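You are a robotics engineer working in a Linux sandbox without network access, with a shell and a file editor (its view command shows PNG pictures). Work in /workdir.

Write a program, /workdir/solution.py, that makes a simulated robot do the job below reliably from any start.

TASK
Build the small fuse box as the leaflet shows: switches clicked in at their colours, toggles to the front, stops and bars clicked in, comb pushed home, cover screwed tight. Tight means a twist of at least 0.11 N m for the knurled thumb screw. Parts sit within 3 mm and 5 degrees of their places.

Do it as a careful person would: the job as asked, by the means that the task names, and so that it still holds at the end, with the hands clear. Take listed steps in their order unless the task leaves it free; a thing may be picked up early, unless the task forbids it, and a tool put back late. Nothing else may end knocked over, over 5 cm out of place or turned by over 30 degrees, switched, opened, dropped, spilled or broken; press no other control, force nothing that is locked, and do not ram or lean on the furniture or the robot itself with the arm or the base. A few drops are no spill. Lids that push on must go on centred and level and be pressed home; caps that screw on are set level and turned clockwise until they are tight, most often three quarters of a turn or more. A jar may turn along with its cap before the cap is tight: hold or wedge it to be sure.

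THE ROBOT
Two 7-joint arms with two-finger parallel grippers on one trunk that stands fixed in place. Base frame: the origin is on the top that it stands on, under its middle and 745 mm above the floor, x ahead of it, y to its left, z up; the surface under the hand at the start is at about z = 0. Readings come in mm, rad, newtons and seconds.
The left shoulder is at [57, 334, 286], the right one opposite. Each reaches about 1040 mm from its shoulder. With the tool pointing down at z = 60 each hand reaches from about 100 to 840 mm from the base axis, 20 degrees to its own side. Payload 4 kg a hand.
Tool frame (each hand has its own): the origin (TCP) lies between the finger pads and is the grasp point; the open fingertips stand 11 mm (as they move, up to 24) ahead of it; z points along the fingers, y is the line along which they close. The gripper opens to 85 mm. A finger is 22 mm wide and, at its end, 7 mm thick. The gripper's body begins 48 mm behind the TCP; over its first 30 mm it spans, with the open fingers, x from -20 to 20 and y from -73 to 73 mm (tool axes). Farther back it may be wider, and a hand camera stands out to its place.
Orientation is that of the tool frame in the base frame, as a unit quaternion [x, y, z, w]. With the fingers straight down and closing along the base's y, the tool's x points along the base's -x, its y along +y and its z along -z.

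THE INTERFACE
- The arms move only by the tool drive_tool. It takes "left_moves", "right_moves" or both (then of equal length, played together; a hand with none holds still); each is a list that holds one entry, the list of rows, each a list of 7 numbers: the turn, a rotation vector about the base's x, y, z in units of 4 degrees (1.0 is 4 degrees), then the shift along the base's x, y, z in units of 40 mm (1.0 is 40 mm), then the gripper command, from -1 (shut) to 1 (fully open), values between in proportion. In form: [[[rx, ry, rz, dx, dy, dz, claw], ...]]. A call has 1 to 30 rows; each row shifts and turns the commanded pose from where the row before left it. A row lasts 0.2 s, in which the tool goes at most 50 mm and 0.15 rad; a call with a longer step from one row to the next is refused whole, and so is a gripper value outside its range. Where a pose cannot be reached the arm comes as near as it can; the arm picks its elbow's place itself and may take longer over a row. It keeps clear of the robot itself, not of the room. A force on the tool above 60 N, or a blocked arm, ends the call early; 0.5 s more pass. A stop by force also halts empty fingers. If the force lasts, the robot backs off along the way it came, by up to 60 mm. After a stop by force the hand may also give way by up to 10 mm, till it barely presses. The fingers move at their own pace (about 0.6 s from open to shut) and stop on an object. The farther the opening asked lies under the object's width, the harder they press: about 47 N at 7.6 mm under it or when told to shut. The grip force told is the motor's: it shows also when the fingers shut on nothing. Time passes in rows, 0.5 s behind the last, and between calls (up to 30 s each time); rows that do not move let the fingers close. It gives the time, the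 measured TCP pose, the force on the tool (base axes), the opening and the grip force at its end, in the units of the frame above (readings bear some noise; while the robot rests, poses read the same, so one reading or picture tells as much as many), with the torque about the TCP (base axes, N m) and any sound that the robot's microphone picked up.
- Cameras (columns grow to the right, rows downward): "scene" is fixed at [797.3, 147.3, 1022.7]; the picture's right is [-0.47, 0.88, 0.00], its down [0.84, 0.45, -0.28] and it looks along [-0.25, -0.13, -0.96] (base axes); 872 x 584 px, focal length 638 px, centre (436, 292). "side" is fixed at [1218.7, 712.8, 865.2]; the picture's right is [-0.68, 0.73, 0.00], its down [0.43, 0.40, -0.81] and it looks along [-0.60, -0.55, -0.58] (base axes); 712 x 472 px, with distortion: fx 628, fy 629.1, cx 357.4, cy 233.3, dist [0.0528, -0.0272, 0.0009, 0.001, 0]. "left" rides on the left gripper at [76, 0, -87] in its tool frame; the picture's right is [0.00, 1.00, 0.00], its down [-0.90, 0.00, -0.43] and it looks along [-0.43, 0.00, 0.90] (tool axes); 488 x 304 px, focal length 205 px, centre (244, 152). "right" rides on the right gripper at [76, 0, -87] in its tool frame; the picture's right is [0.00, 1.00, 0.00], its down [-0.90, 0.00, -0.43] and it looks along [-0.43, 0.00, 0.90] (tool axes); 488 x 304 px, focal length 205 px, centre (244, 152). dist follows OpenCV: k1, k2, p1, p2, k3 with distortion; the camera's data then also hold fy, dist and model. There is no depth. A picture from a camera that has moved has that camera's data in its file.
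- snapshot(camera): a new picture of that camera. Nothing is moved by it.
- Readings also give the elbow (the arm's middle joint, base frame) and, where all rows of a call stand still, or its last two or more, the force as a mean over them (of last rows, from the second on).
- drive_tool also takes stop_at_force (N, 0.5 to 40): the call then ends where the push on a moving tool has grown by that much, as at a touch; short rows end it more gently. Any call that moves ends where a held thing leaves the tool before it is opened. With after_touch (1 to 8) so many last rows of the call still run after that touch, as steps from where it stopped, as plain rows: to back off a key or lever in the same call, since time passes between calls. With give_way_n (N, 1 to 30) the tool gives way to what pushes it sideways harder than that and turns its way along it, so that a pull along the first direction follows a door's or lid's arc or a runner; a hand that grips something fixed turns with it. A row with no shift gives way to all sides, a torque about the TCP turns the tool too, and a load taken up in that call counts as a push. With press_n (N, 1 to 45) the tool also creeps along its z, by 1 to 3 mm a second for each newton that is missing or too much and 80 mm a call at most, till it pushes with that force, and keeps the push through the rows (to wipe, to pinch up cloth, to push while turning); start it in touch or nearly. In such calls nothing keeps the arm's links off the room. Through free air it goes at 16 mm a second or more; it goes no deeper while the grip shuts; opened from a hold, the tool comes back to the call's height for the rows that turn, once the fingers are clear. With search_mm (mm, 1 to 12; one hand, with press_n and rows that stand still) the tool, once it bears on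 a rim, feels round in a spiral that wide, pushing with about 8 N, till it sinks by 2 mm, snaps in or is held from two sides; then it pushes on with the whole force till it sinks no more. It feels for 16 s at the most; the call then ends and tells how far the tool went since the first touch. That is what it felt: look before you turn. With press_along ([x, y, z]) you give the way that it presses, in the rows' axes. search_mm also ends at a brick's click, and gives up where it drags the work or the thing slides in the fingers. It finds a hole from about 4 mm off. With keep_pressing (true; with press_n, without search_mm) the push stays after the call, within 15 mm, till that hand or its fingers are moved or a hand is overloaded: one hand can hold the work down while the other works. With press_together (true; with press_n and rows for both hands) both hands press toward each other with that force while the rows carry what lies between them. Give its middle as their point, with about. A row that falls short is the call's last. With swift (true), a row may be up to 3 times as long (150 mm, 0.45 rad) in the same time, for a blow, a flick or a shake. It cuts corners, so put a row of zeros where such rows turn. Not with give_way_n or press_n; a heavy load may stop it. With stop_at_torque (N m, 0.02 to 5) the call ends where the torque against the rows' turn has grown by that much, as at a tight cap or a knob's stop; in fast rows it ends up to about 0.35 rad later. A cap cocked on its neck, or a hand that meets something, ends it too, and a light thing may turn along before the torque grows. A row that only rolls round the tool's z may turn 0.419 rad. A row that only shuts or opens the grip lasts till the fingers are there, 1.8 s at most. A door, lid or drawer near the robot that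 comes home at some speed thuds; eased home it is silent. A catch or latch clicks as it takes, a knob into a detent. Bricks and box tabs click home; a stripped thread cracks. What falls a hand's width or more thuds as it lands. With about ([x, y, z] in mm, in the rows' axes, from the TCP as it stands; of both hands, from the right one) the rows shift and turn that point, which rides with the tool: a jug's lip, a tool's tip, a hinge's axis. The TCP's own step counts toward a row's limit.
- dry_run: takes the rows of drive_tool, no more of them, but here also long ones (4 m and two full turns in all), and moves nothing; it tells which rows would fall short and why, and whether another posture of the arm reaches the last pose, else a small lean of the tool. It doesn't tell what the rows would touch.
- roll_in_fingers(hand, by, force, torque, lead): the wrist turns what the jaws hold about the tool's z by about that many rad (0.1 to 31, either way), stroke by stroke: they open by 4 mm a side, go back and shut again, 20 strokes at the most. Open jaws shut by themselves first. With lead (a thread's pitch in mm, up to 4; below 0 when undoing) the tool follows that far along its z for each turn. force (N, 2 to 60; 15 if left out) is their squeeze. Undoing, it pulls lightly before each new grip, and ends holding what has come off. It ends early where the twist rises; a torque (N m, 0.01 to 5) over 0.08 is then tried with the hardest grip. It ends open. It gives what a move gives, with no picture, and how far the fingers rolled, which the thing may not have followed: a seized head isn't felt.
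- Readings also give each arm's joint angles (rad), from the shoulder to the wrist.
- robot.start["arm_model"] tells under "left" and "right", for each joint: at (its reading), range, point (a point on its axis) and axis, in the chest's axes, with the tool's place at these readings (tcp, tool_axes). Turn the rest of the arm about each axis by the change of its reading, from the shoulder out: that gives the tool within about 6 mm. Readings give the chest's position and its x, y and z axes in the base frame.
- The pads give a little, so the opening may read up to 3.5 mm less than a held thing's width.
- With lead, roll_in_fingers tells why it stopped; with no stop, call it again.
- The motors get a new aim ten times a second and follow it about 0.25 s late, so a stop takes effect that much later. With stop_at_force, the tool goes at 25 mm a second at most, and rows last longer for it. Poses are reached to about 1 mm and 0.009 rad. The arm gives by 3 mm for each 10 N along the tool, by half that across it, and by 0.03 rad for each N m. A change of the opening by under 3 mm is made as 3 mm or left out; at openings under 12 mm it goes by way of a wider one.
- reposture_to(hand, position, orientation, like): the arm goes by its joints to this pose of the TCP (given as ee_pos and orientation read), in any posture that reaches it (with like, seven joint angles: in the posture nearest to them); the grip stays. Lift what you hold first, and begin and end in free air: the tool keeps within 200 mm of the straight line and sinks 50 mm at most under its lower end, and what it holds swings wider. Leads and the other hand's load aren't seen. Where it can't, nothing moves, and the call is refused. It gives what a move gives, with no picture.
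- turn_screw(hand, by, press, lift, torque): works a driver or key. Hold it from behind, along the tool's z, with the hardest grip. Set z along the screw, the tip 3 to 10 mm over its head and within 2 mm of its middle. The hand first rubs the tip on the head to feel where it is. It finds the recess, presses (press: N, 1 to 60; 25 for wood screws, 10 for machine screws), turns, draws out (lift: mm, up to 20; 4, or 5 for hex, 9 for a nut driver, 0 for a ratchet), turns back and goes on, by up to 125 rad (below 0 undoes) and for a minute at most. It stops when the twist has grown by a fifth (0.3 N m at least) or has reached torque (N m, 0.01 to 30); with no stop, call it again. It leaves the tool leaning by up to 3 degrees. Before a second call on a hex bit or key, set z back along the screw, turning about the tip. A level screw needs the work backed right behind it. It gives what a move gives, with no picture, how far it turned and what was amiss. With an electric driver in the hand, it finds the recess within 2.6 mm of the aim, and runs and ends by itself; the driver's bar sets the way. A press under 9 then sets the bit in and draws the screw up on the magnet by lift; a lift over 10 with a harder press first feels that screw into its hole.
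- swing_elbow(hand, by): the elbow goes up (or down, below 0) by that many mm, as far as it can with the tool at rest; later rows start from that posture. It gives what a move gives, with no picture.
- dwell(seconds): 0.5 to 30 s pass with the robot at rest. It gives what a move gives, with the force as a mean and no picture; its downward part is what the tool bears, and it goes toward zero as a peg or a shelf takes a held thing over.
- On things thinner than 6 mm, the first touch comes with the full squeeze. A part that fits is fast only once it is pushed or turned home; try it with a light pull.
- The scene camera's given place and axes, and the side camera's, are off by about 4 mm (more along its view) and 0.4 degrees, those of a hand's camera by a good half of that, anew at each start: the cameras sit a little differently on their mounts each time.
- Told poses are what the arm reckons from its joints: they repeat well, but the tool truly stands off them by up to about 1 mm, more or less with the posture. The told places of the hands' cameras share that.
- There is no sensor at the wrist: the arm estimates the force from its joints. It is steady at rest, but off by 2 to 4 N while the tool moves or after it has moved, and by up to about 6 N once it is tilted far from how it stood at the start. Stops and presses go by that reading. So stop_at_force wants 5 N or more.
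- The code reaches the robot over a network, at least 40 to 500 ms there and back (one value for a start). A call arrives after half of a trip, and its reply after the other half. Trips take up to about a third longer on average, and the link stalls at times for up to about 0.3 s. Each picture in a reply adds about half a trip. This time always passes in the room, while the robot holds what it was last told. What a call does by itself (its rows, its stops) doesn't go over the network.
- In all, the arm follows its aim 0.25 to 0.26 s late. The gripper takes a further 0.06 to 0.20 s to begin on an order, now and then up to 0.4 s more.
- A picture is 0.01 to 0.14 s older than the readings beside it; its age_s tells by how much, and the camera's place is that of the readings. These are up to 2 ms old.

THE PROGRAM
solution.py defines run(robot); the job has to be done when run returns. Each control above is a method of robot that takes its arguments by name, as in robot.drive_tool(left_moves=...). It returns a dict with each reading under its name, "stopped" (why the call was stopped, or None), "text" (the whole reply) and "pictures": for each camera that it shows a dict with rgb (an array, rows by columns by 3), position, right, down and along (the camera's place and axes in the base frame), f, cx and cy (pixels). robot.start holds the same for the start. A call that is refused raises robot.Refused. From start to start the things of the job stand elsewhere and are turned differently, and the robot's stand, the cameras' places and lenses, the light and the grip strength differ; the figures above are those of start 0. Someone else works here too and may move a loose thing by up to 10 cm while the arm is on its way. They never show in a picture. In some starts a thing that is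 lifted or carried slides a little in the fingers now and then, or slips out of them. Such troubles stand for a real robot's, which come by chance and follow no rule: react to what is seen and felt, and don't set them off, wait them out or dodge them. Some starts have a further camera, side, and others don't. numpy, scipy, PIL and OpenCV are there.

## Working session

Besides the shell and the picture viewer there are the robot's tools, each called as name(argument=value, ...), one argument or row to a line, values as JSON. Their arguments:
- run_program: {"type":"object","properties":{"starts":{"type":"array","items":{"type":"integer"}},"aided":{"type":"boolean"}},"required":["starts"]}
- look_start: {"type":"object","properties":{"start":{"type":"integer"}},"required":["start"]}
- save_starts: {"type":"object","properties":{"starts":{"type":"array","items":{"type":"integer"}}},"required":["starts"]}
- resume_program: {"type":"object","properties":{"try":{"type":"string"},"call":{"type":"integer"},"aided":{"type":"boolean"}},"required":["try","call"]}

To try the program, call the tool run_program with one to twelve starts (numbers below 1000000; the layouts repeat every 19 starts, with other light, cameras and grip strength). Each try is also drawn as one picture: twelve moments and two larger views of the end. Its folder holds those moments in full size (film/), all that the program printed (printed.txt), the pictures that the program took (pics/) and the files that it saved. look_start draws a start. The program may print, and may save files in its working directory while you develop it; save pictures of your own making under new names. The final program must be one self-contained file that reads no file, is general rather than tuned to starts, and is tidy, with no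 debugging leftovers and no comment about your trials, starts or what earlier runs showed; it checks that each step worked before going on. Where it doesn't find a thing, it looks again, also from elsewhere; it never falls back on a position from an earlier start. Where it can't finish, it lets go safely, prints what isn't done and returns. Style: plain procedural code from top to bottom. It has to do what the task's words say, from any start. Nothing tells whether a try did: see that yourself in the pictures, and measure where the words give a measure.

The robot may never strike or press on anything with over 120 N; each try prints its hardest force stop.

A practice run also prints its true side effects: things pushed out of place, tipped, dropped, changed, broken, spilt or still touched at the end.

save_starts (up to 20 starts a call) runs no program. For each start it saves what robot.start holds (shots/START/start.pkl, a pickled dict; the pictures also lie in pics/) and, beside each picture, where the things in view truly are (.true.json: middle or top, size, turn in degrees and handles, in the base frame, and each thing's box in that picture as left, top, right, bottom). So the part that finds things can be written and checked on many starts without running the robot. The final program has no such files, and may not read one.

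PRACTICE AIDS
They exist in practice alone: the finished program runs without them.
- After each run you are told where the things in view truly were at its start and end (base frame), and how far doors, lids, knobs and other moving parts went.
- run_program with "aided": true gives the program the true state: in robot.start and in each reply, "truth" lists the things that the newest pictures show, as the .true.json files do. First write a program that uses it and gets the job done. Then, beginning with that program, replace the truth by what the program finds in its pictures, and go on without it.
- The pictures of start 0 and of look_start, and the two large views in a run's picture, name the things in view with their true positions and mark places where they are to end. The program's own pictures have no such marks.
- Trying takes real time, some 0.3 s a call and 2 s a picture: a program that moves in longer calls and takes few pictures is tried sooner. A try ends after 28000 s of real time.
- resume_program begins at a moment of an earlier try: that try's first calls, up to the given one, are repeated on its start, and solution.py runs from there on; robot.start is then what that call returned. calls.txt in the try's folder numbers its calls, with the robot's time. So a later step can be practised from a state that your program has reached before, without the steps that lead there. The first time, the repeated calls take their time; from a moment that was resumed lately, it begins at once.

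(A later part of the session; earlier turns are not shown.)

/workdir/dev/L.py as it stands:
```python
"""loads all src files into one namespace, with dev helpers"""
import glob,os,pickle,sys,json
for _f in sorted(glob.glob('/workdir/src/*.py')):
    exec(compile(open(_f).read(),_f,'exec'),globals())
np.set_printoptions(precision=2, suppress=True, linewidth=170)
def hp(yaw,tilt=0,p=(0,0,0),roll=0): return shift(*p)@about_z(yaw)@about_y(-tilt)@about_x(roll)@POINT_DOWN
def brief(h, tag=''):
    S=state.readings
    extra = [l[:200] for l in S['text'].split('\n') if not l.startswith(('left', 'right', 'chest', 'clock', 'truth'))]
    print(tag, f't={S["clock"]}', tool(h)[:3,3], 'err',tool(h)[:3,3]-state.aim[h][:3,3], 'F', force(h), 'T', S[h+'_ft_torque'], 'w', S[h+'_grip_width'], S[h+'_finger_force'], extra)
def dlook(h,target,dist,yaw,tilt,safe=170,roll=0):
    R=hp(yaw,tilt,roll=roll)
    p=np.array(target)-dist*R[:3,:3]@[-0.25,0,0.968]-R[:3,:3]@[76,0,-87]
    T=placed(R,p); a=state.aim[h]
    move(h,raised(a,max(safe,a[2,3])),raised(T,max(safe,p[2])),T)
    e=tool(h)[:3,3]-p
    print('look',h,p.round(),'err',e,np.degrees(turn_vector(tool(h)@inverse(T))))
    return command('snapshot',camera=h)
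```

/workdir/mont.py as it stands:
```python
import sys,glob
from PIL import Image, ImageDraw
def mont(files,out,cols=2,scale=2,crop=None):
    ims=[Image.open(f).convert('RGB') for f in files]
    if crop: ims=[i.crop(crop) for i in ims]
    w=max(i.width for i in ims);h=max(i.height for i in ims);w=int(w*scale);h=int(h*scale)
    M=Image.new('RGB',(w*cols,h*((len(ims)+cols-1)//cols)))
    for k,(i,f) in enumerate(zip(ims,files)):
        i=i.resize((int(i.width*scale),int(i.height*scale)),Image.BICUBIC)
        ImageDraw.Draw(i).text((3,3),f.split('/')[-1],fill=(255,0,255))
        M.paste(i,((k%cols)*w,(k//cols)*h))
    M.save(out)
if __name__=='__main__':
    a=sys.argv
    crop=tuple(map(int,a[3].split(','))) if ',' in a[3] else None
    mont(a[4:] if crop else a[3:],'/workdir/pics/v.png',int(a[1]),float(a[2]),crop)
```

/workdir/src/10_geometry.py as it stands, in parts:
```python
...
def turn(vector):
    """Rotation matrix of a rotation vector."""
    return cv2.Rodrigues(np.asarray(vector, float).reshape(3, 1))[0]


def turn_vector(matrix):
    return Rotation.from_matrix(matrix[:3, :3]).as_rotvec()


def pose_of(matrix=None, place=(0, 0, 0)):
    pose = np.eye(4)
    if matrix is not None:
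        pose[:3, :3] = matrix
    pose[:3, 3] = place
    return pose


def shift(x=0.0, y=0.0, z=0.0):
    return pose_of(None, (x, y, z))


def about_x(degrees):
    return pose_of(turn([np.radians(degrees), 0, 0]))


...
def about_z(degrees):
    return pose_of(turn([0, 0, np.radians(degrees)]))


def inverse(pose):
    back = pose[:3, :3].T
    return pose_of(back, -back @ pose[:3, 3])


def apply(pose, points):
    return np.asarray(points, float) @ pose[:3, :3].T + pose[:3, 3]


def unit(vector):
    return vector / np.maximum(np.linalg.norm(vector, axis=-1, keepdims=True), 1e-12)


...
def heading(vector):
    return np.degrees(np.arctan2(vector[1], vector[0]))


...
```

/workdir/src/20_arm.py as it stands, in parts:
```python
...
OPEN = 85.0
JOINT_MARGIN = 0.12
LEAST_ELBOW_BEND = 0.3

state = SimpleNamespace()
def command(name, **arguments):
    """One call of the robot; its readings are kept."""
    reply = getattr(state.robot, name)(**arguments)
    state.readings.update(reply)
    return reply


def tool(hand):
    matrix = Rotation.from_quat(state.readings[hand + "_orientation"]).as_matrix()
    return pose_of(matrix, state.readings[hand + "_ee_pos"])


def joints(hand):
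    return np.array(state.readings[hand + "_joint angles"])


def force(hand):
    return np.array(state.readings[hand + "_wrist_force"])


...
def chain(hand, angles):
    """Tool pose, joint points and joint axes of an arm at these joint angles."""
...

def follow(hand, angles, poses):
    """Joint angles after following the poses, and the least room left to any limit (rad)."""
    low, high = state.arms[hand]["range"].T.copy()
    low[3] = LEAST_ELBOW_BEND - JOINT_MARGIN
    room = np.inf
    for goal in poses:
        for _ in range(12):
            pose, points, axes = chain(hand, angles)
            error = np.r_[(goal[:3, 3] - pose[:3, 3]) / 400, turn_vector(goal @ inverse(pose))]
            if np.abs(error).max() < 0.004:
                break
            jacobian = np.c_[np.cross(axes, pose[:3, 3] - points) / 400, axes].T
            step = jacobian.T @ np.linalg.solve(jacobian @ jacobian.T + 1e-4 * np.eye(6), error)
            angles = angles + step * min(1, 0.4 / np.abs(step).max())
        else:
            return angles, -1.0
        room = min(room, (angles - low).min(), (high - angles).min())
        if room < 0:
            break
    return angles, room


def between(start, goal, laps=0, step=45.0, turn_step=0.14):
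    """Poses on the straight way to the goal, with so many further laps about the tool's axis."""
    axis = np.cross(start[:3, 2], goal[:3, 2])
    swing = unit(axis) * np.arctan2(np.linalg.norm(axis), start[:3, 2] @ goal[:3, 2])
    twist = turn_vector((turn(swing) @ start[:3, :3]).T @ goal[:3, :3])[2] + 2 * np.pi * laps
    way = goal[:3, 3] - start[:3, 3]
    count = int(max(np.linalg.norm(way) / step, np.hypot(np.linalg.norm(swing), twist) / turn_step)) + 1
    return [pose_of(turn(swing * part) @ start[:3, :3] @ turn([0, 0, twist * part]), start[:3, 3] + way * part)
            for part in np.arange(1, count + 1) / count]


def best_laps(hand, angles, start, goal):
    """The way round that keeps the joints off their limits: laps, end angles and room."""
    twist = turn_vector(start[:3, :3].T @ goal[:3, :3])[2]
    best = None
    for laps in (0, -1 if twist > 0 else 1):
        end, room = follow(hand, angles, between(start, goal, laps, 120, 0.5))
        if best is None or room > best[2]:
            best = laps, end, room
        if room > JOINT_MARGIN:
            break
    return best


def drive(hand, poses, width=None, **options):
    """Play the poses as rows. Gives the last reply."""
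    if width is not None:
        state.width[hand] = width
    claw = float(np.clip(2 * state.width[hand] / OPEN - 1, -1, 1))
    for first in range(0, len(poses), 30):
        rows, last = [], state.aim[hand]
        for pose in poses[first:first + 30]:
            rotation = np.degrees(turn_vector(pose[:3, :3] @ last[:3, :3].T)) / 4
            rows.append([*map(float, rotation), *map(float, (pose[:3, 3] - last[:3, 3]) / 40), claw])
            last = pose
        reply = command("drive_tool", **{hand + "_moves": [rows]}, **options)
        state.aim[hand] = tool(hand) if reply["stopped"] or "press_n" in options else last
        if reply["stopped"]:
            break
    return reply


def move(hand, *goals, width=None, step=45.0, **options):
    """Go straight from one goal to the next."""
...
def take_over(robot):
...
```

View /workdir/pics/v.png

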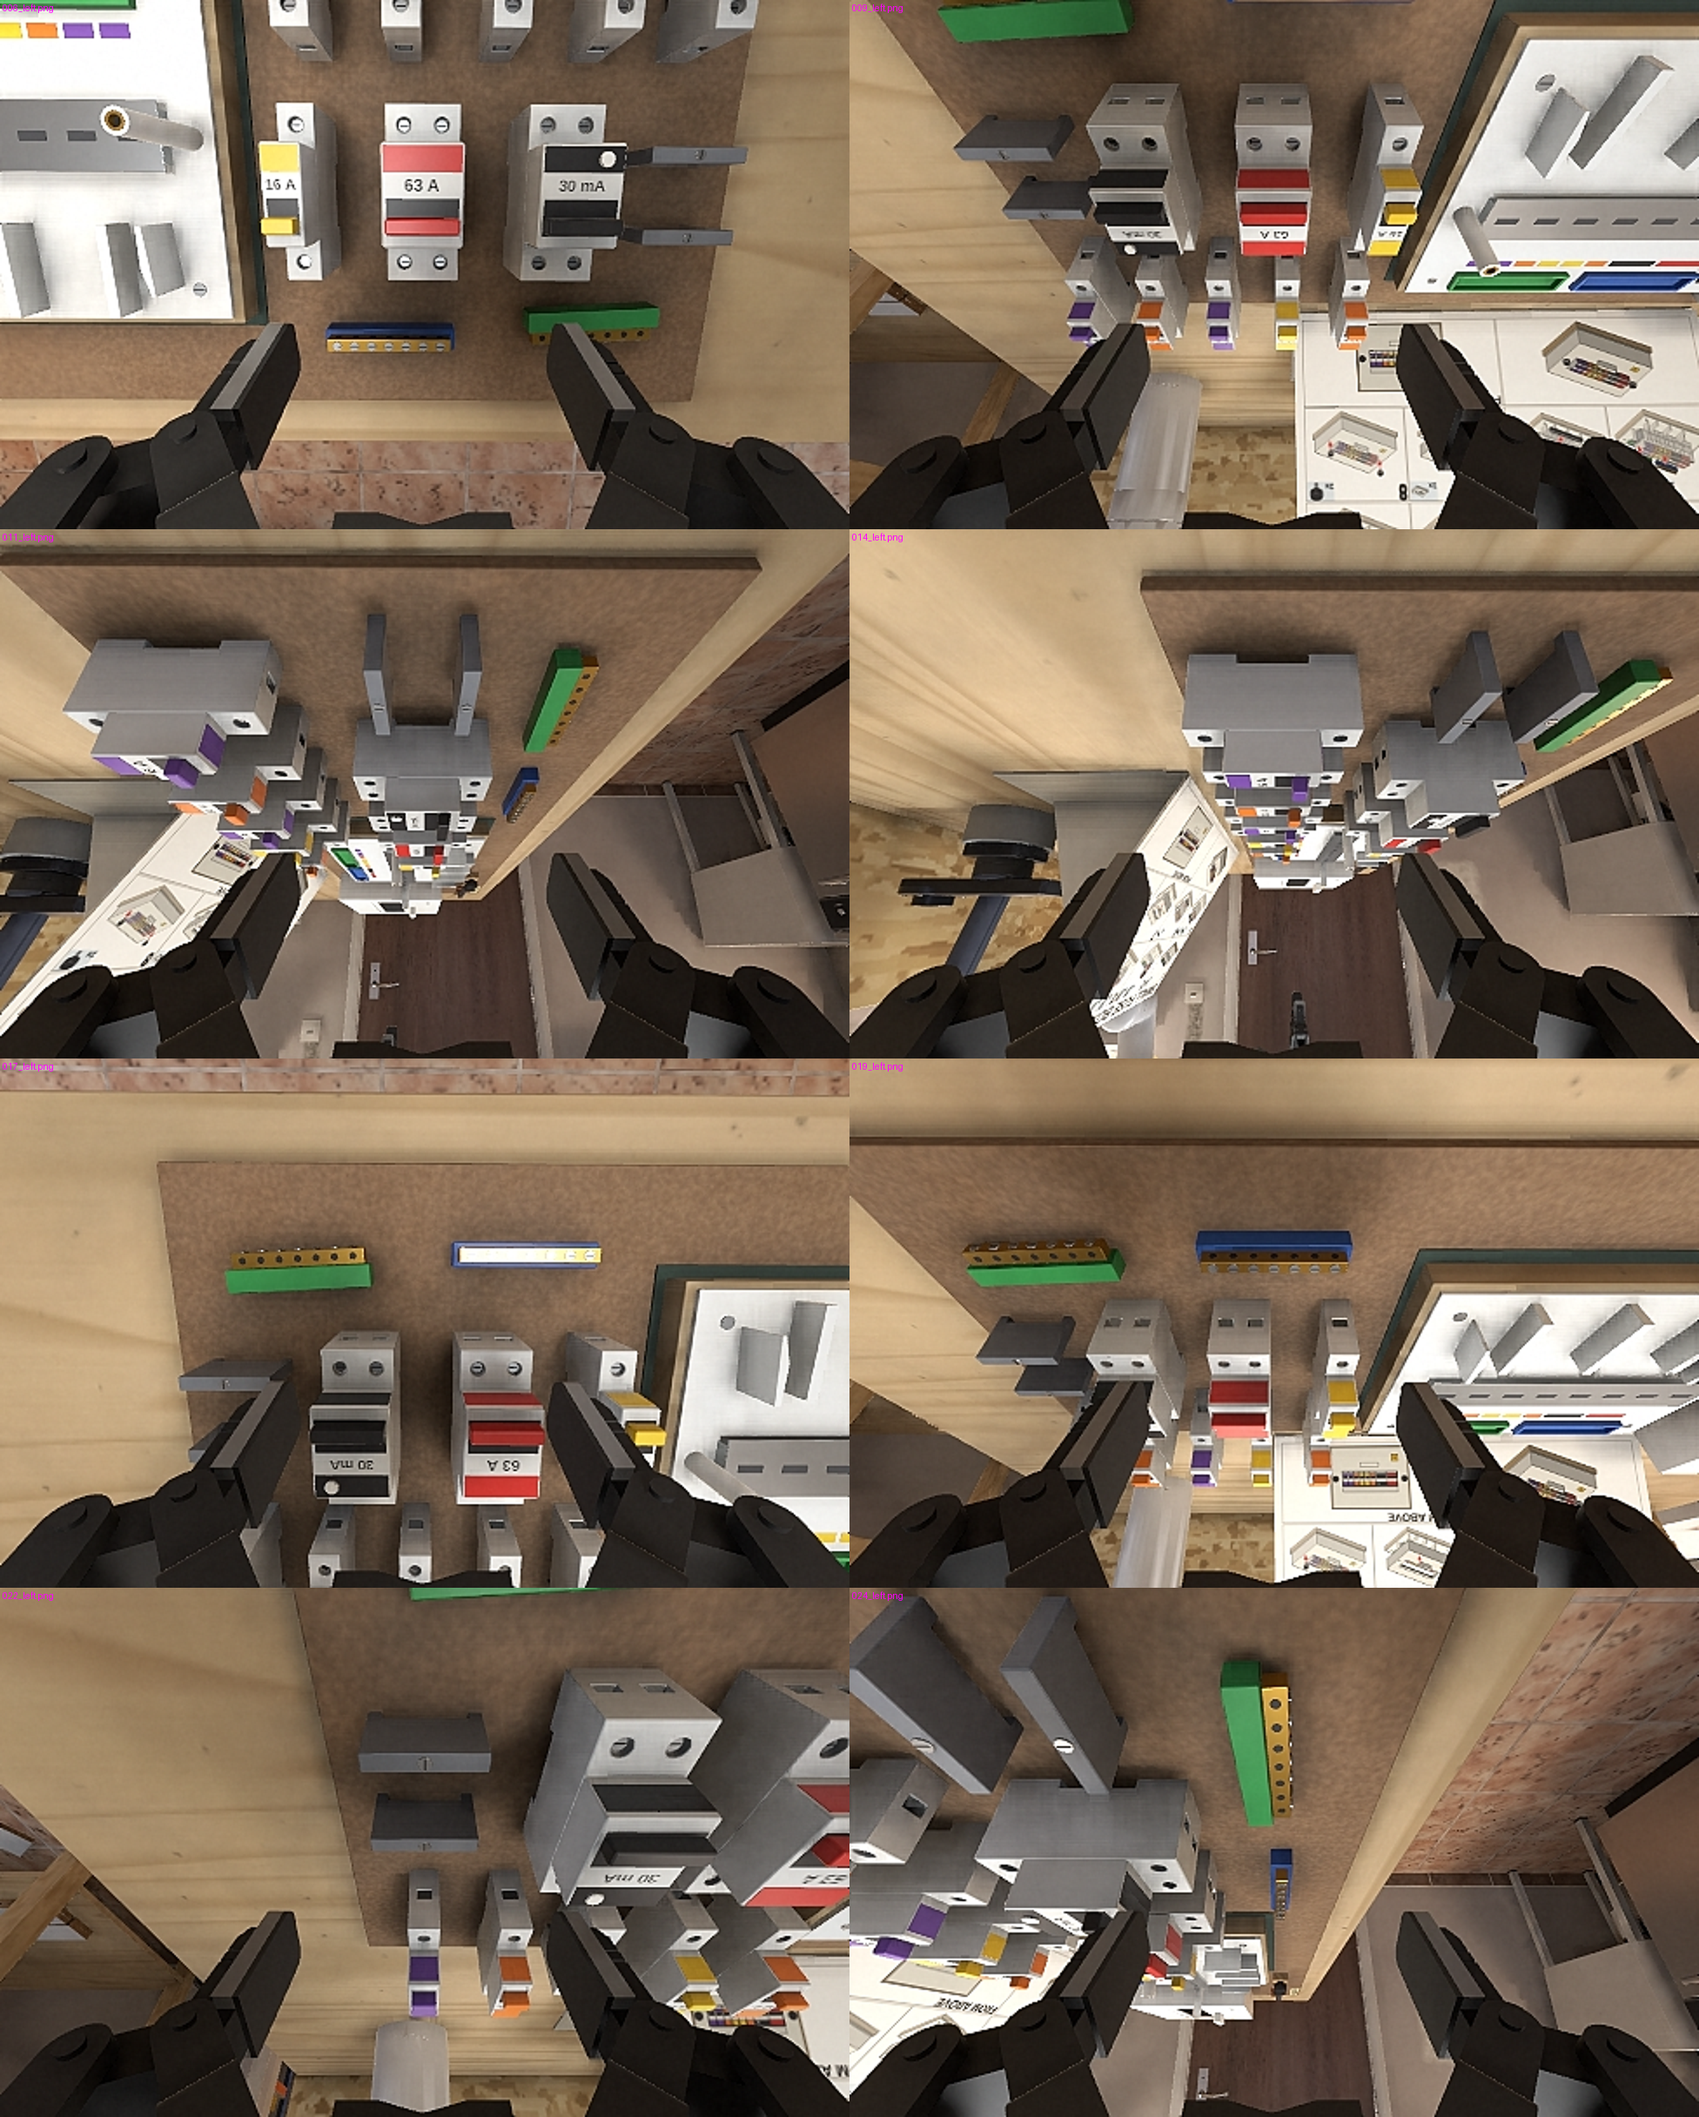

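```bash
cd /workdir && python3 mont.py 3 1.3 $(ls runs/008_start15/pics/*left.png | tail -5)
```

```text
(no output)
```

View /workdir/pics/v.png

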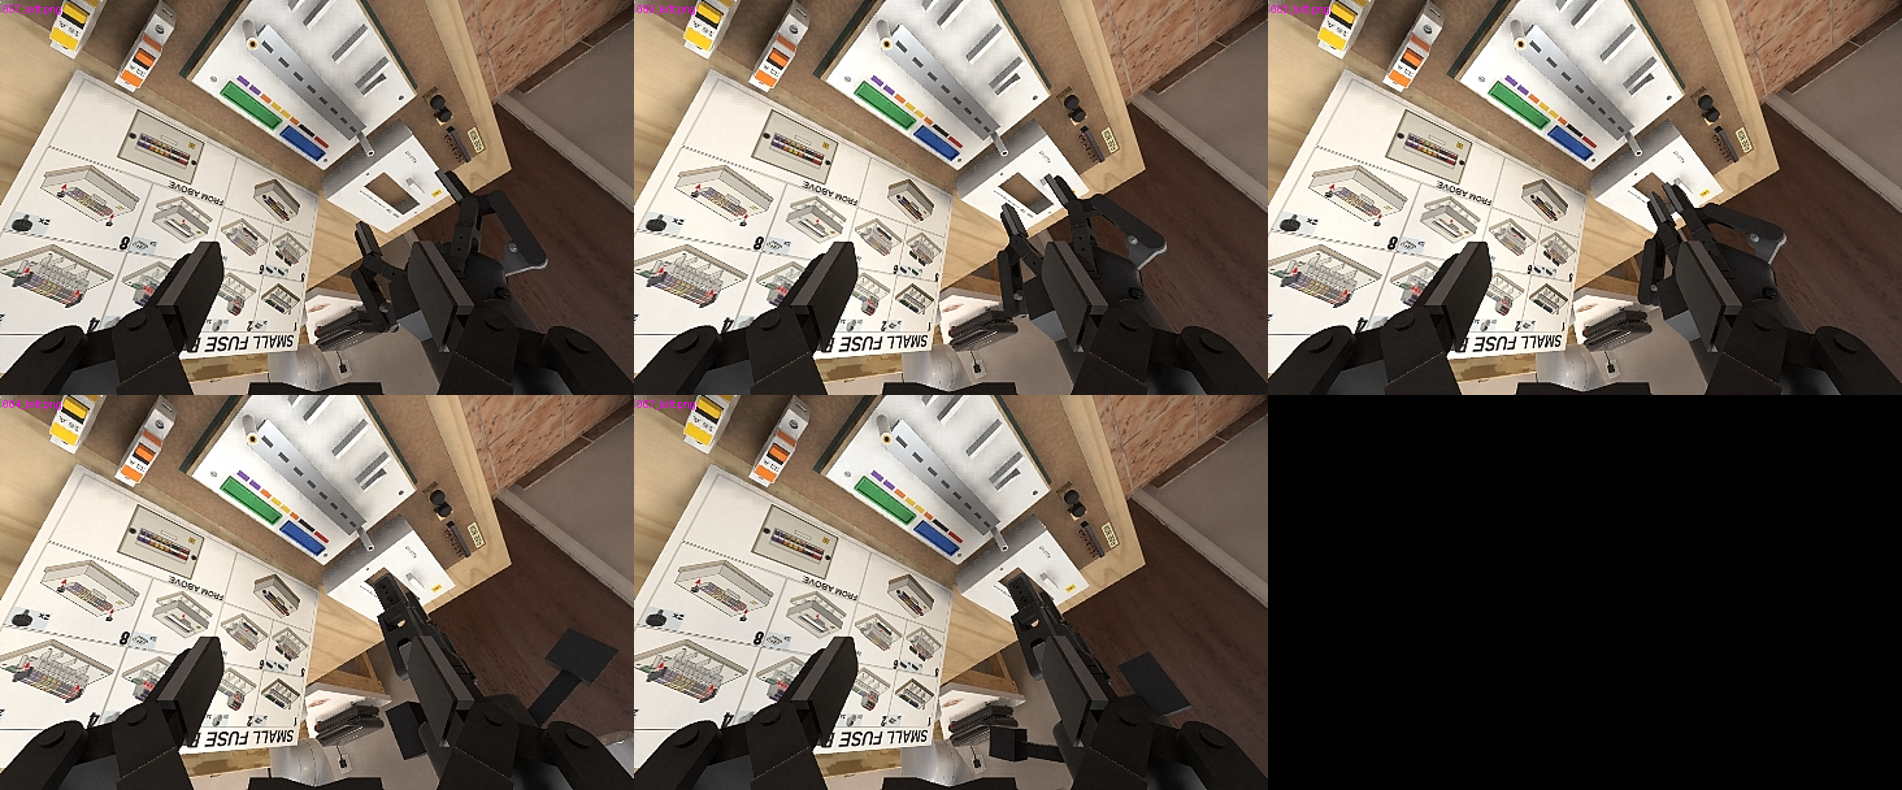

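```bash
cd /workdir && python3 - <<'E'
import re
s=open('src/20_arm.py').read()
a=s.index('def follow(');b=s.index('def between(')
s=s[:a]+'''def elbow_lean(points):
    """Angle by which the elbow is swung out of its highest place."""
    reach = unit(points[5] - points[1])
    return abs(np.arctan2(np.cross(reach, [0, 0, 1]) @ (points[3] - points[1]),
                          ([0, 0, 1] - reach * reach[2]) @ (points[3] - points[1])))


def follow(hand, angles, poses):
    """Joint angles after following the poses as the arm does, and the worst strain on the way.

    Strain is 0 in an easy posture, about 1 at a joint's limit and infinite out of reach.
    """
    low, high = state.arms[hand]["range"].T + [[0.02], [-0.02]]
    low[3] = LEAST_ELBOW_BEND
    strain = 0.0
    for goal in poses:
        for _ in range(14):
            pose, points, axes = chain(hand, angles)
            error = np.r_[(goal[:3, 3] - pose[:3, 3]) / 400, turn_vector(goal @ inverse(pose))]
            if np.abs(error).max() < 0.004:
                break
            jacobian = np.c_[np.cross(axes, pose[:3, 3] - points) / 400, axes].T
            for _ in range(2):
                step = jacobian.T @ np.linalg.solve(jacobian @ jacobian.T + 1e-4 * np.eye(6), error)
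                jacobian[:, ((angles >= high) & (step > 0)) | ((angles <= low) & (step < 0))] = 0
            angles = np.clip(angles + step * min(1, 0.4 / (np.abs(step).max() + 1e-9)), low, high)
        else:
            return angles, np.inf
        lean = elbow_lean(points)
        if lean > MOST_ELBOW_LEAN:
            return angles, np.inf
        room = np.minimum(angles - low, high - angles)
        strain = max(strain, np.clip(1 - room / 0.25, 0, 1).sum() + max(0, lean - 0.5))
    return angles, strain


def posture_for(hand, goal):
    """Easy joint angles for a pose, whatever the arm's present posture, and their strain."""
    shoulder = chain(hand, joints(hand))[1][1]
    angles = np.array([0, 0.6, 0, 1.6, 0, 0.94, 0.0])
    angles[0] = np.radians(heading(goal[:3, 3] - shoulder)) * state.arms[hand]["axis"][0, 2]
    start, points, axes = chain(hand, angles)
    if (points[3] - shoulder)[:2] @ (goal[:3, 3] - shoulder)[:2] < 0:
        return angles, np.inf
    angles = best_laps(hand, angles, start, goal)[1]
    return follow(hand, angles, [goal])


'''+s[b:]
a=s.index('def best_laps(');b=s.index('def drive(')
s=s[:a]+'''def best_laps(hand, angles, start, goal):
    """The way round that strains the arm least: laps, end angles and strain."""
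    twist = turn_vector(start[:3, :3].T @ goal[:3, :3])[2]
    best = None
    for laps in (0, -1 if twist > 0 else 1):
        end, strain = follow(hand, angles, between(start, goal, laps, 120, 0.4))
        if best is None or strain + 0.5 < best[2]:
            best = laps, end, strain
        if strain < 1.2:
            break
    return best


'''+s[b:]
s=s.replace("JOINT_MARGIN = 0.12\nLEAST_ELBOW_BEND = 0.3","LEAST_ELBOW_BEND = 0.25\nMOST_ELBOW_LEAN = 1.0")
s=s.replace('''    if (points[3] - shoulder)[:2] @ (goal[:3, 3] - shoulder)[:2] < 0:
        return angles, np.inf
''','').replace("start, points, axes = chain(hand, angles)\n    angles = best","start = chain(hand, angles)[0]\n    angles = best")
open('src/20_arm.py','w').write(s)
E
cat > /tmp/a.py <<'E'
import sys,time;sys.path.insert(0,'/workdir/dev')
from L import *
take_over(SimpleNamespace(start=pickle.load(open('/workdir/shots/15/start.pkl','rb'))))
for h,p in (('left',(450,100,100)),('right',(450,-100,100)),('left',(443,-260,100)),('left',(780,150,40))):
    for y in range(-180,180,45):
        t=time.time();q,s=posture_for(h,hp(y,0,p));print(h,y,q,round(s,2),round(time.time()-t,3))
E
python3 /tmp/a.py | awk 'NR<=17 || NR%8==1'
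cat > solution.py <<'E'
import sys; sys.path.insert(0, '/workdir/dev')
from L import *
def run(robot):
    take_over(robot)
    h='left'
    move('right', hp(0,0,(400,-400,300)))
    move(h, hp(180,0,(450,200,200))); brief(h)
    for d in [(0.3,0,0),(0.3,0,0),(0.3,0,0),(0,0.5,0),(0,0.5,0),(0,0,-0.5),(0,0,-0.5),(-5,0,0),(5,0,0),(0,0,-30),(0,0,30),(0,0,0),(0,0,0)]:
        move(h, shift(*d)@state.aim[h]); print(d, tool(h)[:3,3]-state.aim[h][:3,3], np.degrees(turn_vector(tool(h)@inverse(state.aim[h]))), force(h))
    move(h, hp(270,65,(450,40,260))); brief(h)
    for yaw,w in [(-90,85),(-90,45),(-90,10),(-180,45),(0,45)]:
        move('right', hp(yaw,0,(450,-130,150)), width=w); brief('right')
        command('snapshot',camera='left')
    move('right', hp(0,0,(850,-130,200))); print(state.readings['text'])
E
```

```text
left -180 [ 0.62  0.59  0.14  1.79 -0.1   0.77 -0.44] 0.0 0.005
left -135 [ 0.76  0.6   0.34  1.79 -0.27  0.79 -1.07] 0.0 0.005
left -90 [ 0.89  0.63  0.55  1.8  -0.43  0.83 -1.71] 0.0 0.005
left -45 [ 1.02  0.68  0.75  1.8  -0.59  0.89 -2.35] 0.0 0.006
left 0 [ 0.1   0.7  -0.67  1.76  0.55  0.87  2.12] 0.0 0.005
left 45 [ 0.22  0.65 -0.47  1.77  0.39  0.82  1.48] 0.0 0.004
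left 90 [ 0.35  0.61 -0.27  1.78  0.22  0.78  0.85] 0.0 0.003
left 135 [ 0.49  0.59 -0.06  1.78  0.05  0.77  0.21] 0.0 0.001
right -180 [ 0.62  0.59  0.14  1.79 -0.11  0.77 -0.44] 0.0 0.002
right -135 [ 0.49  0.59 -0.06  1.78  0.05  0.77  0.21] 0.0 0.001
right -90 [ 0.35  0.61 -0.27  1.77  0.21  0.78  0.85] 0.0 0.003
right -45 [ 0.22  0.65 -0.47  1.77  0.38  0.82  1.48] 0.0 0.004
right 0 [ 0.1   0.7  -0.67  1.76  0.55  0.87  2.12] 0.0 0.005
right 45 [ 1.02  0.68  0.75  1.8  -0.59  0.89 -2.35] 0.0 0.005
right 90 [ 0.89  0.63  0.55  1.8  -0.43  0.83 -1.71] 0.0 0.004
right 135 [ 0.76  0.6   0.34  1.79 -0.27  0.79 -1.07] 0.0 0.003
left -180 [ 1.05  1.18  0.26  0.51 -0.24  1.47 -0.92] 0.0 0.003
left -180 [ 0.37  1.48  1.73  0.25 -1.7   1.68 -0.12] inf 0.019
```

run_program(
  starts=[15],
)

```text
start 15: the program ran to its end; ended at 50 s after 27 calls; force stops 0; side effects: none; picture: runs/009_start15/film.png
truly, at the start (base frame, mm): fuse box base middle [443.0, -60.0, 46.0], turned 90.0 degrees; busbar comb middle [554.0, -395.0, 16.0], turned 90.0 degrees; fuse box cover middle [407.0, -350.0, 43.0], turned 90.0 degrees; main switch middle [467.0, 175.0, 46.0], turned 90.0 degrees; earth trip middle [467.0, 243.0, 46.0], turned 90.0 degrees; orange breaker middle [350.0, 115.0, 46.0], turned 90.0 degrees; yellow breaker middle [350.0, 165.0, 46.0], turned 90.0 degrees; yellow breaker middle [467.0, 115.0, 46.0], turned 90.0 degrees; orange breaker middle [350.0, 265.0, 46.0], turned 90.0 degrees; purple breaker middle [350.0, 215.0, 46.0], turned 90.0 degrees; purple breaker middle [350.0, 315.0, 46.0], turned 90.0 degrees; rail end stop middle [446.0, 315.0, 26.0], turned 180.0 degrees; rail end stop middle [488.0, 315.0, 26.0], turned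 180.0 degrees; neutral bar middle [555.0, 155.0, 20.0], turned 90.0 degrees; earth bar middle [546.0, 280.0, 16.0], turned 93.0 degrees; knurled thumb screw middle [560.0, -270.0, 22.0], turned 148.0 degrees
truly, at the end (base frame, mm): fuse box base middle [443.0, -60.0, 46.0], turned 90.0 degrees; busbar comb middle [554.0, -395.0, 16.0], turned 90.0 degrees; fuse box cover middle [407.0, -350.0, 43.0], turned 90.0 degrees; main switch middle [467.0, 175.0, 46.0], turned 90.0 degrees; earth trip middle [467.0, 243.0, 46.0], turned 90.0 degrees; orange breaker middle [350.0, 115.0, 46.0], turned 90.0 degrees; yellow breaker middle [350.0, 165.0, 46.0], turned 90.0 degrees; yellow breaker middle [467.0, 115.0, 46.0], turned 90.0 degrees; orange breaker middle [350.0, 265.0, 46.0], turned 90.0 degrees; purple breaker middle [350.0, 215.0, 46.0], turned 90.0 degrees; purple breaker middle [350.0, 315.0, 46.0], turned 90.0 degrees; rail end stop middle [446.0, 315.0, 26.0], turned 180.0 degrees; rail end stop middle [488.0, 315.0, 26.0], turned 180.0 degrees; neutral bar middle [555.0, 155.0, 20.0], turned 90.0 degrees; earth bar middle [546.0, 280.0, 16.0], turned 93.0 degrees; knurled thumb screw middle [560.0, -270.0, 22.0], turned 148.0 degrees
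 t=8.2 [448.8 200.  198.6] err [-1.2  0.  -1.4] F [1.4 1.3 1.7] T [-0.26, 0.29, 0.0] w 85.3 0.1 []
(0.3, 0, 0) [-1.2  0.1 -0.9] [0.   0.   0.11] [1.4 1.3 1.9]
(0.3, 0, 0) [-1.5  0.1 -1. ] [0.   0.   0.11] [1.3 1.3 1.9]
(0.3, 0, 0) [-0.8 -0.3 -0.8] [0.   0.   0.11] [1.  0.6 1.6]
(0, 0.5, 0) [-0.5  0.2 -1.2] [0.   0.   0.11] [-0.2  1.   0.3]
(0, 0.5, 0) [-1.4 -0.1 -1. ] [0.   0.   0.11] [2.  2.3 0.2]
(0, 0, -0.5) [-1.4 -0.1 -0.4] [0.   0.   0.11] [2.  1.9 0.1]
(0, 0, -0.5) [-1.4  0.2 -1.2] [0.   0.   0.11] [ 2.  -0.4  1.1]
(-5, 0, 0) [-1.7 -0.5 -1.7] [0.   0.   0.11] [2.1 2.1 1.4]
(5, 0, 0) [-1.2  0.6 -0.7] [0.   0.   0.11] [-0.1 -0.8  0.2]
(0, 0, -30) [-1.4  0.5 -0.8] [0.   0.   0.11] [1.1 1.1 1.9]
(0, 0, 30) [-1.4  0.3 -0.6] [-0.   -0.11  0.11] [ 2.4  0.6 -0.3]
(0, 0, 0) [-1.2  0.3 -1.3] [0.   0.   0.11] [ 2.4  0.6 -0.2]
(0, 0, 0) [-1.2  0.3 -1.3] [0.   0.   0.11] [2.6 0.7 0. ]
 t=27.7 [448.7  40.1 260.1] err [-1.3  0.1  0.1] F [-2.5 -1.2 -0.5] T [0.03, -0.11, 0.21] w 85.3 0.1 []
 t=31.2 [ 450.6 -129.9  149.3] err [ 0.6  0.1 -0.7] F [0.1 0.2 0.2] T [-0.05, 0.19, -0.02] w 85.3 0.2 []
 t=33.3 [ 450.7 -129.9  149.5] err [ 0.7  0.1 -0.5] F [0.1 0.2 0.3] T [-0.04, 0.2, -0.04] w 45.2 0.0 []
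 t=35.3 [ 450.7 -129.9  149.5] err [ 0.7  0.1 -0.5] F [0.1 0.2 0.4] T [-0.04, 0.19, -0.04] w 9.9 0.2 []
 t=39.3 [ 450.5 -130.8  149.1] err [ 0.5 -0.8 -0.9] F [0.3 1.8 1.5] T [-0.22, 0.19, -0.08] w 45.2 0.0 []
 t=45.6 [ 451.1 -130.3  149.7] err [ 1.1 -0.3 -0.3] F [-0.2 -0.1 -0.6] T [-0.01, 0.1, -0.04] w 45.2 0.0 []
clock: 49.6
left_ee_pos: [448.7, 40.3, 259.9]
left_orientation: [0.597, 0.595, -0.381, 0.38]
left_wrist_force: [-2.6, -1.3, -0.2]
left_ft_torque: [0.06, -0.11, 0.23]
left_grip_width: 85.3
left_finger_force: 0.1
left_joint angles: [-0.124, 0.541, -0.199, 2.007, -1.281, 1.112, -0.677]
left_elbow: [272.8, 361.9, 647.1]
right_ee_pos: [737.6, -130.7, 185.7]
right_orientation: [0.0, 1.0, 0.001, 0.002]
right_wrist_force: [-1.0, 0.8, -0.9]
right_ft_torque: [-0.12, -0.15, -0.18]
right_grip_width: 45.2
right_finger_force: 0.0
right_joint angles: [0.281, 1.283, -0.592, 0.024, 0.588, 1.833, 2.847]
right_elbow: [448.0, -224.0, 409.0]
right hand out of reach, approached as far as the arm can: row 7 (row 7: joint 4 at its end (1 is at the shoulder); short by 24.0 mm and 0.0 rad)
right joints allow a turn about the tool's z of: [5.76, -0.175]
chest position: [-0.0, -0.1, 285.7]
chest axes: [[1.0, 0.0, 0.0], [0.0, 1.0, 0.0], [0.0, 0.0, 1.0]]
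```

```bash
cd /workdir && cat > dev/D.py <<'E'
"""offline helpers"""
from L import *
from PIL import Image
def loadpic(f):
    f=f.replace('.png','')
    c=json.load(open(f+'.json'));c={k:(np.array(v) if isinstance(v,list) else v) for k,v in c.items()}
    c['rgb']=np.array(Image.open(f+'.png').convert('RGB'));c['file']=f;return c
def proj0(c,P):
    d=np.asarray(P)-c['position'];z=d@c['along']
    return np.stack([c['cx']+c['f']*(d@c['right'])/z,c['cy']+c['f']*(d@c['down'])/z],-1)
def ortho(c,T,ext,s=4,grid=10,gamma=1):
    """plane z=0 of frame T, ext=(x0,x1,y0,y1); image x right, y up"""
    xs=np.arange(ext[0],ext[1],1/s);ys=np.arange(ext[3],ext[2],-1/s)
    X,Y=np.meshgrid(xs,ys);uv=proj0(c,apply(T,np.stack([X,Y,0*X],-1))).astype(np.float32)-0.5
    im=cv2.remap(c['rgb'],uv[...,0],uv[...,1],cv2.INTER_CUBIC)
    im=(255*(im/255.)**gamma).astype(np.uint8)
    for x in range(int(np.ceil(ext[0]/grid))*grid,int(ext[1]),grid):
        u=int(round((x-ext[0])*s));im[::4,min(u,im.shape[1]-1)]=(0,255,255) if x%(5*grid) else (255,0,255)
        if x%(2*grid)==0: cv2.putText(im,str(x),(u+1,10),0,0.35,(255,0,0),1)
    for y in range(int(np.ceil(ext[2]/grid))*grid,int(ext[3]),grid):
        v=int(round((ext[3]-y)*s));im[min(v,im.shape[0]-1),::4]=(0,255,255) if y%(5*grid) else (255,0,255)
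        if y%(2*grid)==0: cv2.putText(im,str(y),(0,v-1),0,0.35,(255,0,0),1)
    return im
def show(ims,cols=2,out='/workdir/pics/v.png'):
    h=max(i.shape[0] for i in ims);w=max(i.shape[1] for i in ims)
    M=np.zeros((h*((len(ims)+cols-1)//cols),w*min(cols,len(ims)),3),np.uint8)
    for k,i in enumerate(ims): M[(k//cols)*h:(k//cols)*h+i.shape[0],(k%cols)*w:(k%cols)*w+i.shape[1]]=i
    Image.fromarray(M).save(out)
def pics(run,cam): return sorted(glob.glob(glob.glob(f'/workdir/runs/{run:03d}_*')[0]+f'/pics/*_{cam}.png'))
E
cat > /tmp/a.py <<'E'
import sys;sys.path.insert(0,'/workdir/dev')
from D import *
f=pics(9,'left')[-5:]
T=shift(450.6,-130,149.4)@about_x(90)
show([ortho(loadpic(x),T,(-110,110,-40,150),2.4,10,0.55) for x in f],3)
E
python3 /tmp/a.py
```

```text
(no output)
```

View /workdir/pics/v.png

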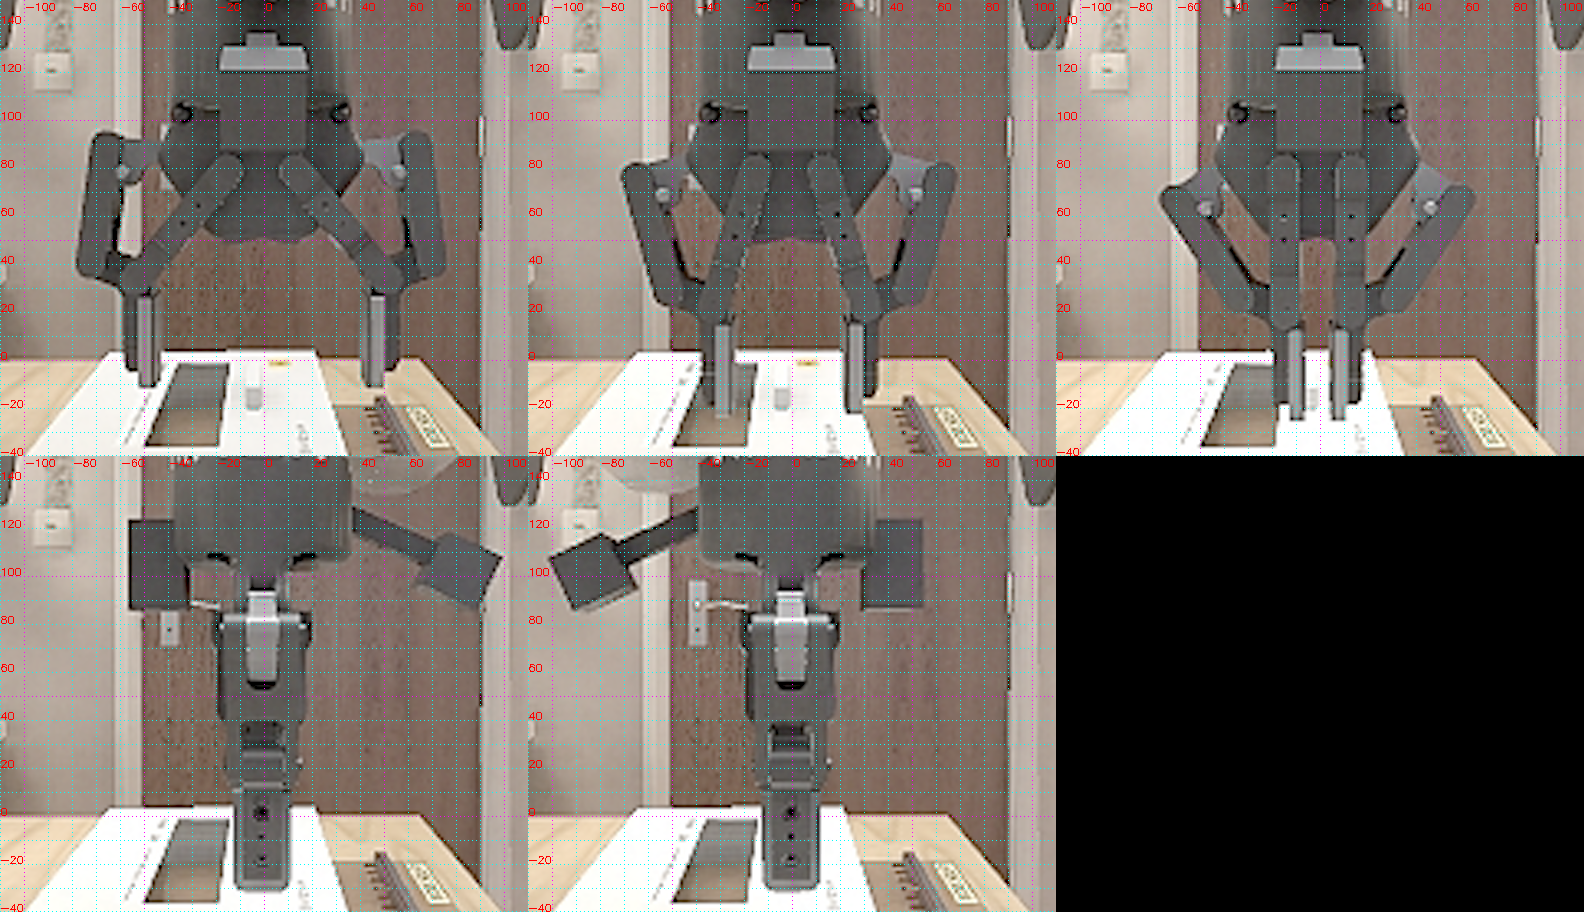

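```bash
cd /workdir
cat > /tmp/a.py <<'E'
import sys;sys.path.insert(0,'/workdir/dev')
from D import *
f=pics(7,'right')[1:]
B=shift(443,-60,11)@about_z(90)
a,b=loadpic(f[0]),loadpic(f[1])
# height of plate by matching
for z in range(12,28,2):
    A=ortho(a,B@shift(0,0,z),(-110,110,35,60),2,1000).astype(float);Bb=ortho(b,B@shift(0,0,z),(-110,110,35,60),2,1000).astype(float)
    print(z,cv2.phaseCorrelate(A.mean(2)-A.mean(),Bb.mean(2)-Bb.mean()))
show([ortho(c,B@shift(0,0,19),(-140,140,-110,110),3.2) for c in (a,b)],2)
E
python3 /tmp/a.py
```

```text
12 ((0.422664207476771, 1.8098608500596889), 0.17621647874613425)
14 ((0.45525151122021157, 1.4843212128905066), 0.2048613688821672)
16 ((0.16553113883963988, 1.925102745342869), 0.20319287381742338)
18 ((-0.022828625090397736, 2.5652985586989985), 0.1261374100786189)
20 ((-0.46034266254574163, 5.731250824760924), 0.0338973903621633)
22 ((-1.1022474231308763, 9.805696488267639), 0.015540764041569614)
24 ((0.07504606693893834, -1.268415822458362), -0.060235183699082394)
26 ((0.38663076396005636, -1.5378235827613267), -0.08103006425112522)
```

View /workdir/pics/v.png

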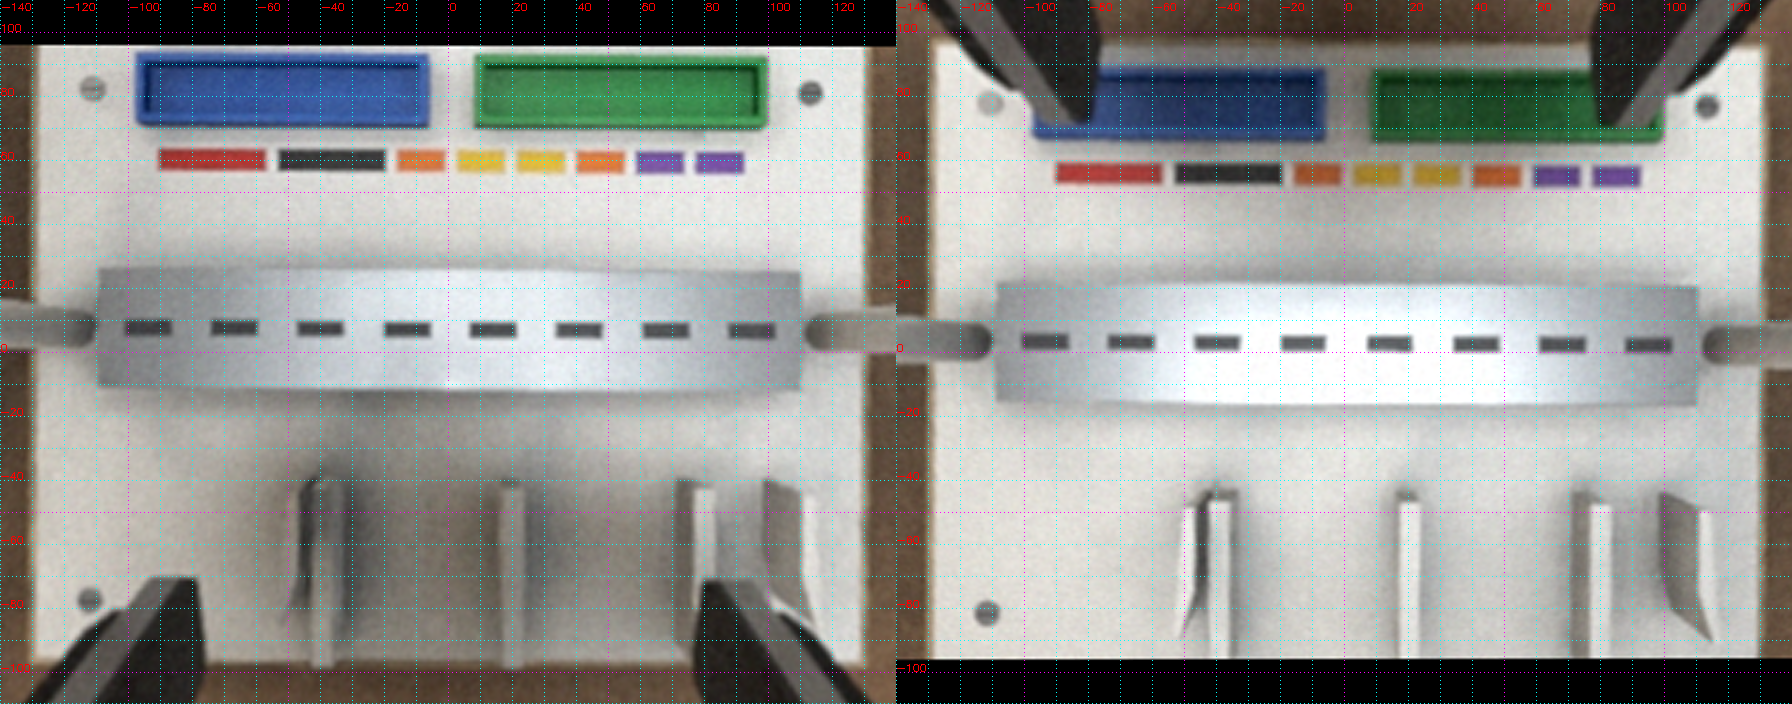

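```bash
cd /workdir && cat > dev/bundle.py <<'E'
from D import *
from scipy.optimize import least_squares
def campose(c):
    M=np.c_[c['right'],c['down'],c['along']];U,_,V=np.linalg.svd(M);return pose_of(U@V,c['position'])
def bundle(files):
    C=[loadpic(f) for f in files];sift=cv2.SIFT_create(contrastThreshold=0.015);K=[]
    for c in C:
        g=cv2.resize(cv2.cvtColor(c['rgb'],cv2.COLOR_RGB2GRAY),None,fx=2,fy=2,interpolation=cv2.INTER_CUBIC)
        m=np.ones_like(g);m[350:,:]=0;m[350:560,370:610]=1
        k,d=sift.detectAndCompute(g,m);K.append((np.array([p.pt for p in k])/2+0.125,d))
    M=[];bf=cv2.BFMatcher()
    T=[campose(c) for c in C]
    def rays(uv): return np.c_[(uv-[244,152])/204.7,np.ones(len(uv))]
    def epi(A,B,a,b):
        t=B[:3,3]-A[:3,3];da=unit(a@A[:3,:3].T);db=unit(b@B[:3,:3].T)
        n=np.cross(da,db);nn=np.linalg.norm(n,axis=1);n=n/nn[:,None]
        s=(np.cross(t,db)*n).sum(1)/nn;u=(np.cross(t,da)*n).sum(1)/nn
        return (n@t)/np.hypot(s,u)*204.7,s,u
    for i in range(len(C)):
        for j in range(i):
            if np.linalg.norm(T[i][:3,3]-T[j][:3,3])<30: continue
            mm=[m for m,n in bf.knnMatch(K[i][1],K[j][1],k=2) if m.distance<0.75*n.distance]
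            if len(mm)<4: continue
            a=rays(K[i][0][[m.queryIdx for m in mm]]);b=rays(K[j][0][[m.trainIdx for m in mm]])
            e,s,u=epi(T[i],T[j],a,b);ok=(abs(e)<6)&(s>60)&(u>60)&(s<600)&(u<600)
            if ok.sum()>3: M.append((i,j,a[ok],b[ok]))
    def poses(x): return [t@pose_of(turn(np.radians(x[3:6]+x[9+6*k:12+6*k])),x[:3]+x[6+6*k:9+6*k]) for k,t in enumerate(T)]
    def res(x):
        P=poses(x)
        return np.concatenate([epi(P[i],P[j],a,b)[0]/0.4 for i,j,a,b in M]+[x[:6]/np.repeat([2.5,.25],3),x[6:]/np.tile(np.repeat([.4,.08],3),len(C))])
    r=least_squares(res,np.zeros(6+6*len(C)),loss='cauchy')
    print('matches',sum(len(m[2]) for m in M),len(M),'x',r.x[:6],'med',np.median(abs(r.fun))*0.4)
    for c,p in zip(C,poses(r.x)): c['right'],c['down'],c['along'],c['position']=p[:3].T.copy()
    return C
if __name__=='__main__':
    R=bundle(pics(7,'right')[1:]);Lf=bundle(pics(8,'left')[1:11]);R34=bundle(pics(5,'right')[1:])
    pickle.dump((R,Lf,R34),open('/workdir/dev/cal.pkl','wb'))
E
cd dev && python3 bundle.py
```

```text
matches 341 23 x [-0.96  2.27  2.46  0.21  0.38 -0.26] med 0.12792677884293327
matches 755 35 x [ 0.26 -1.18  1.   -0.17  0.05 -0.17] med 0.15027460650087193
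matches 452 25 x [-0.06  0.49  0.28 -0.1   0.26 -0.04] med 0.2560969962619531
```

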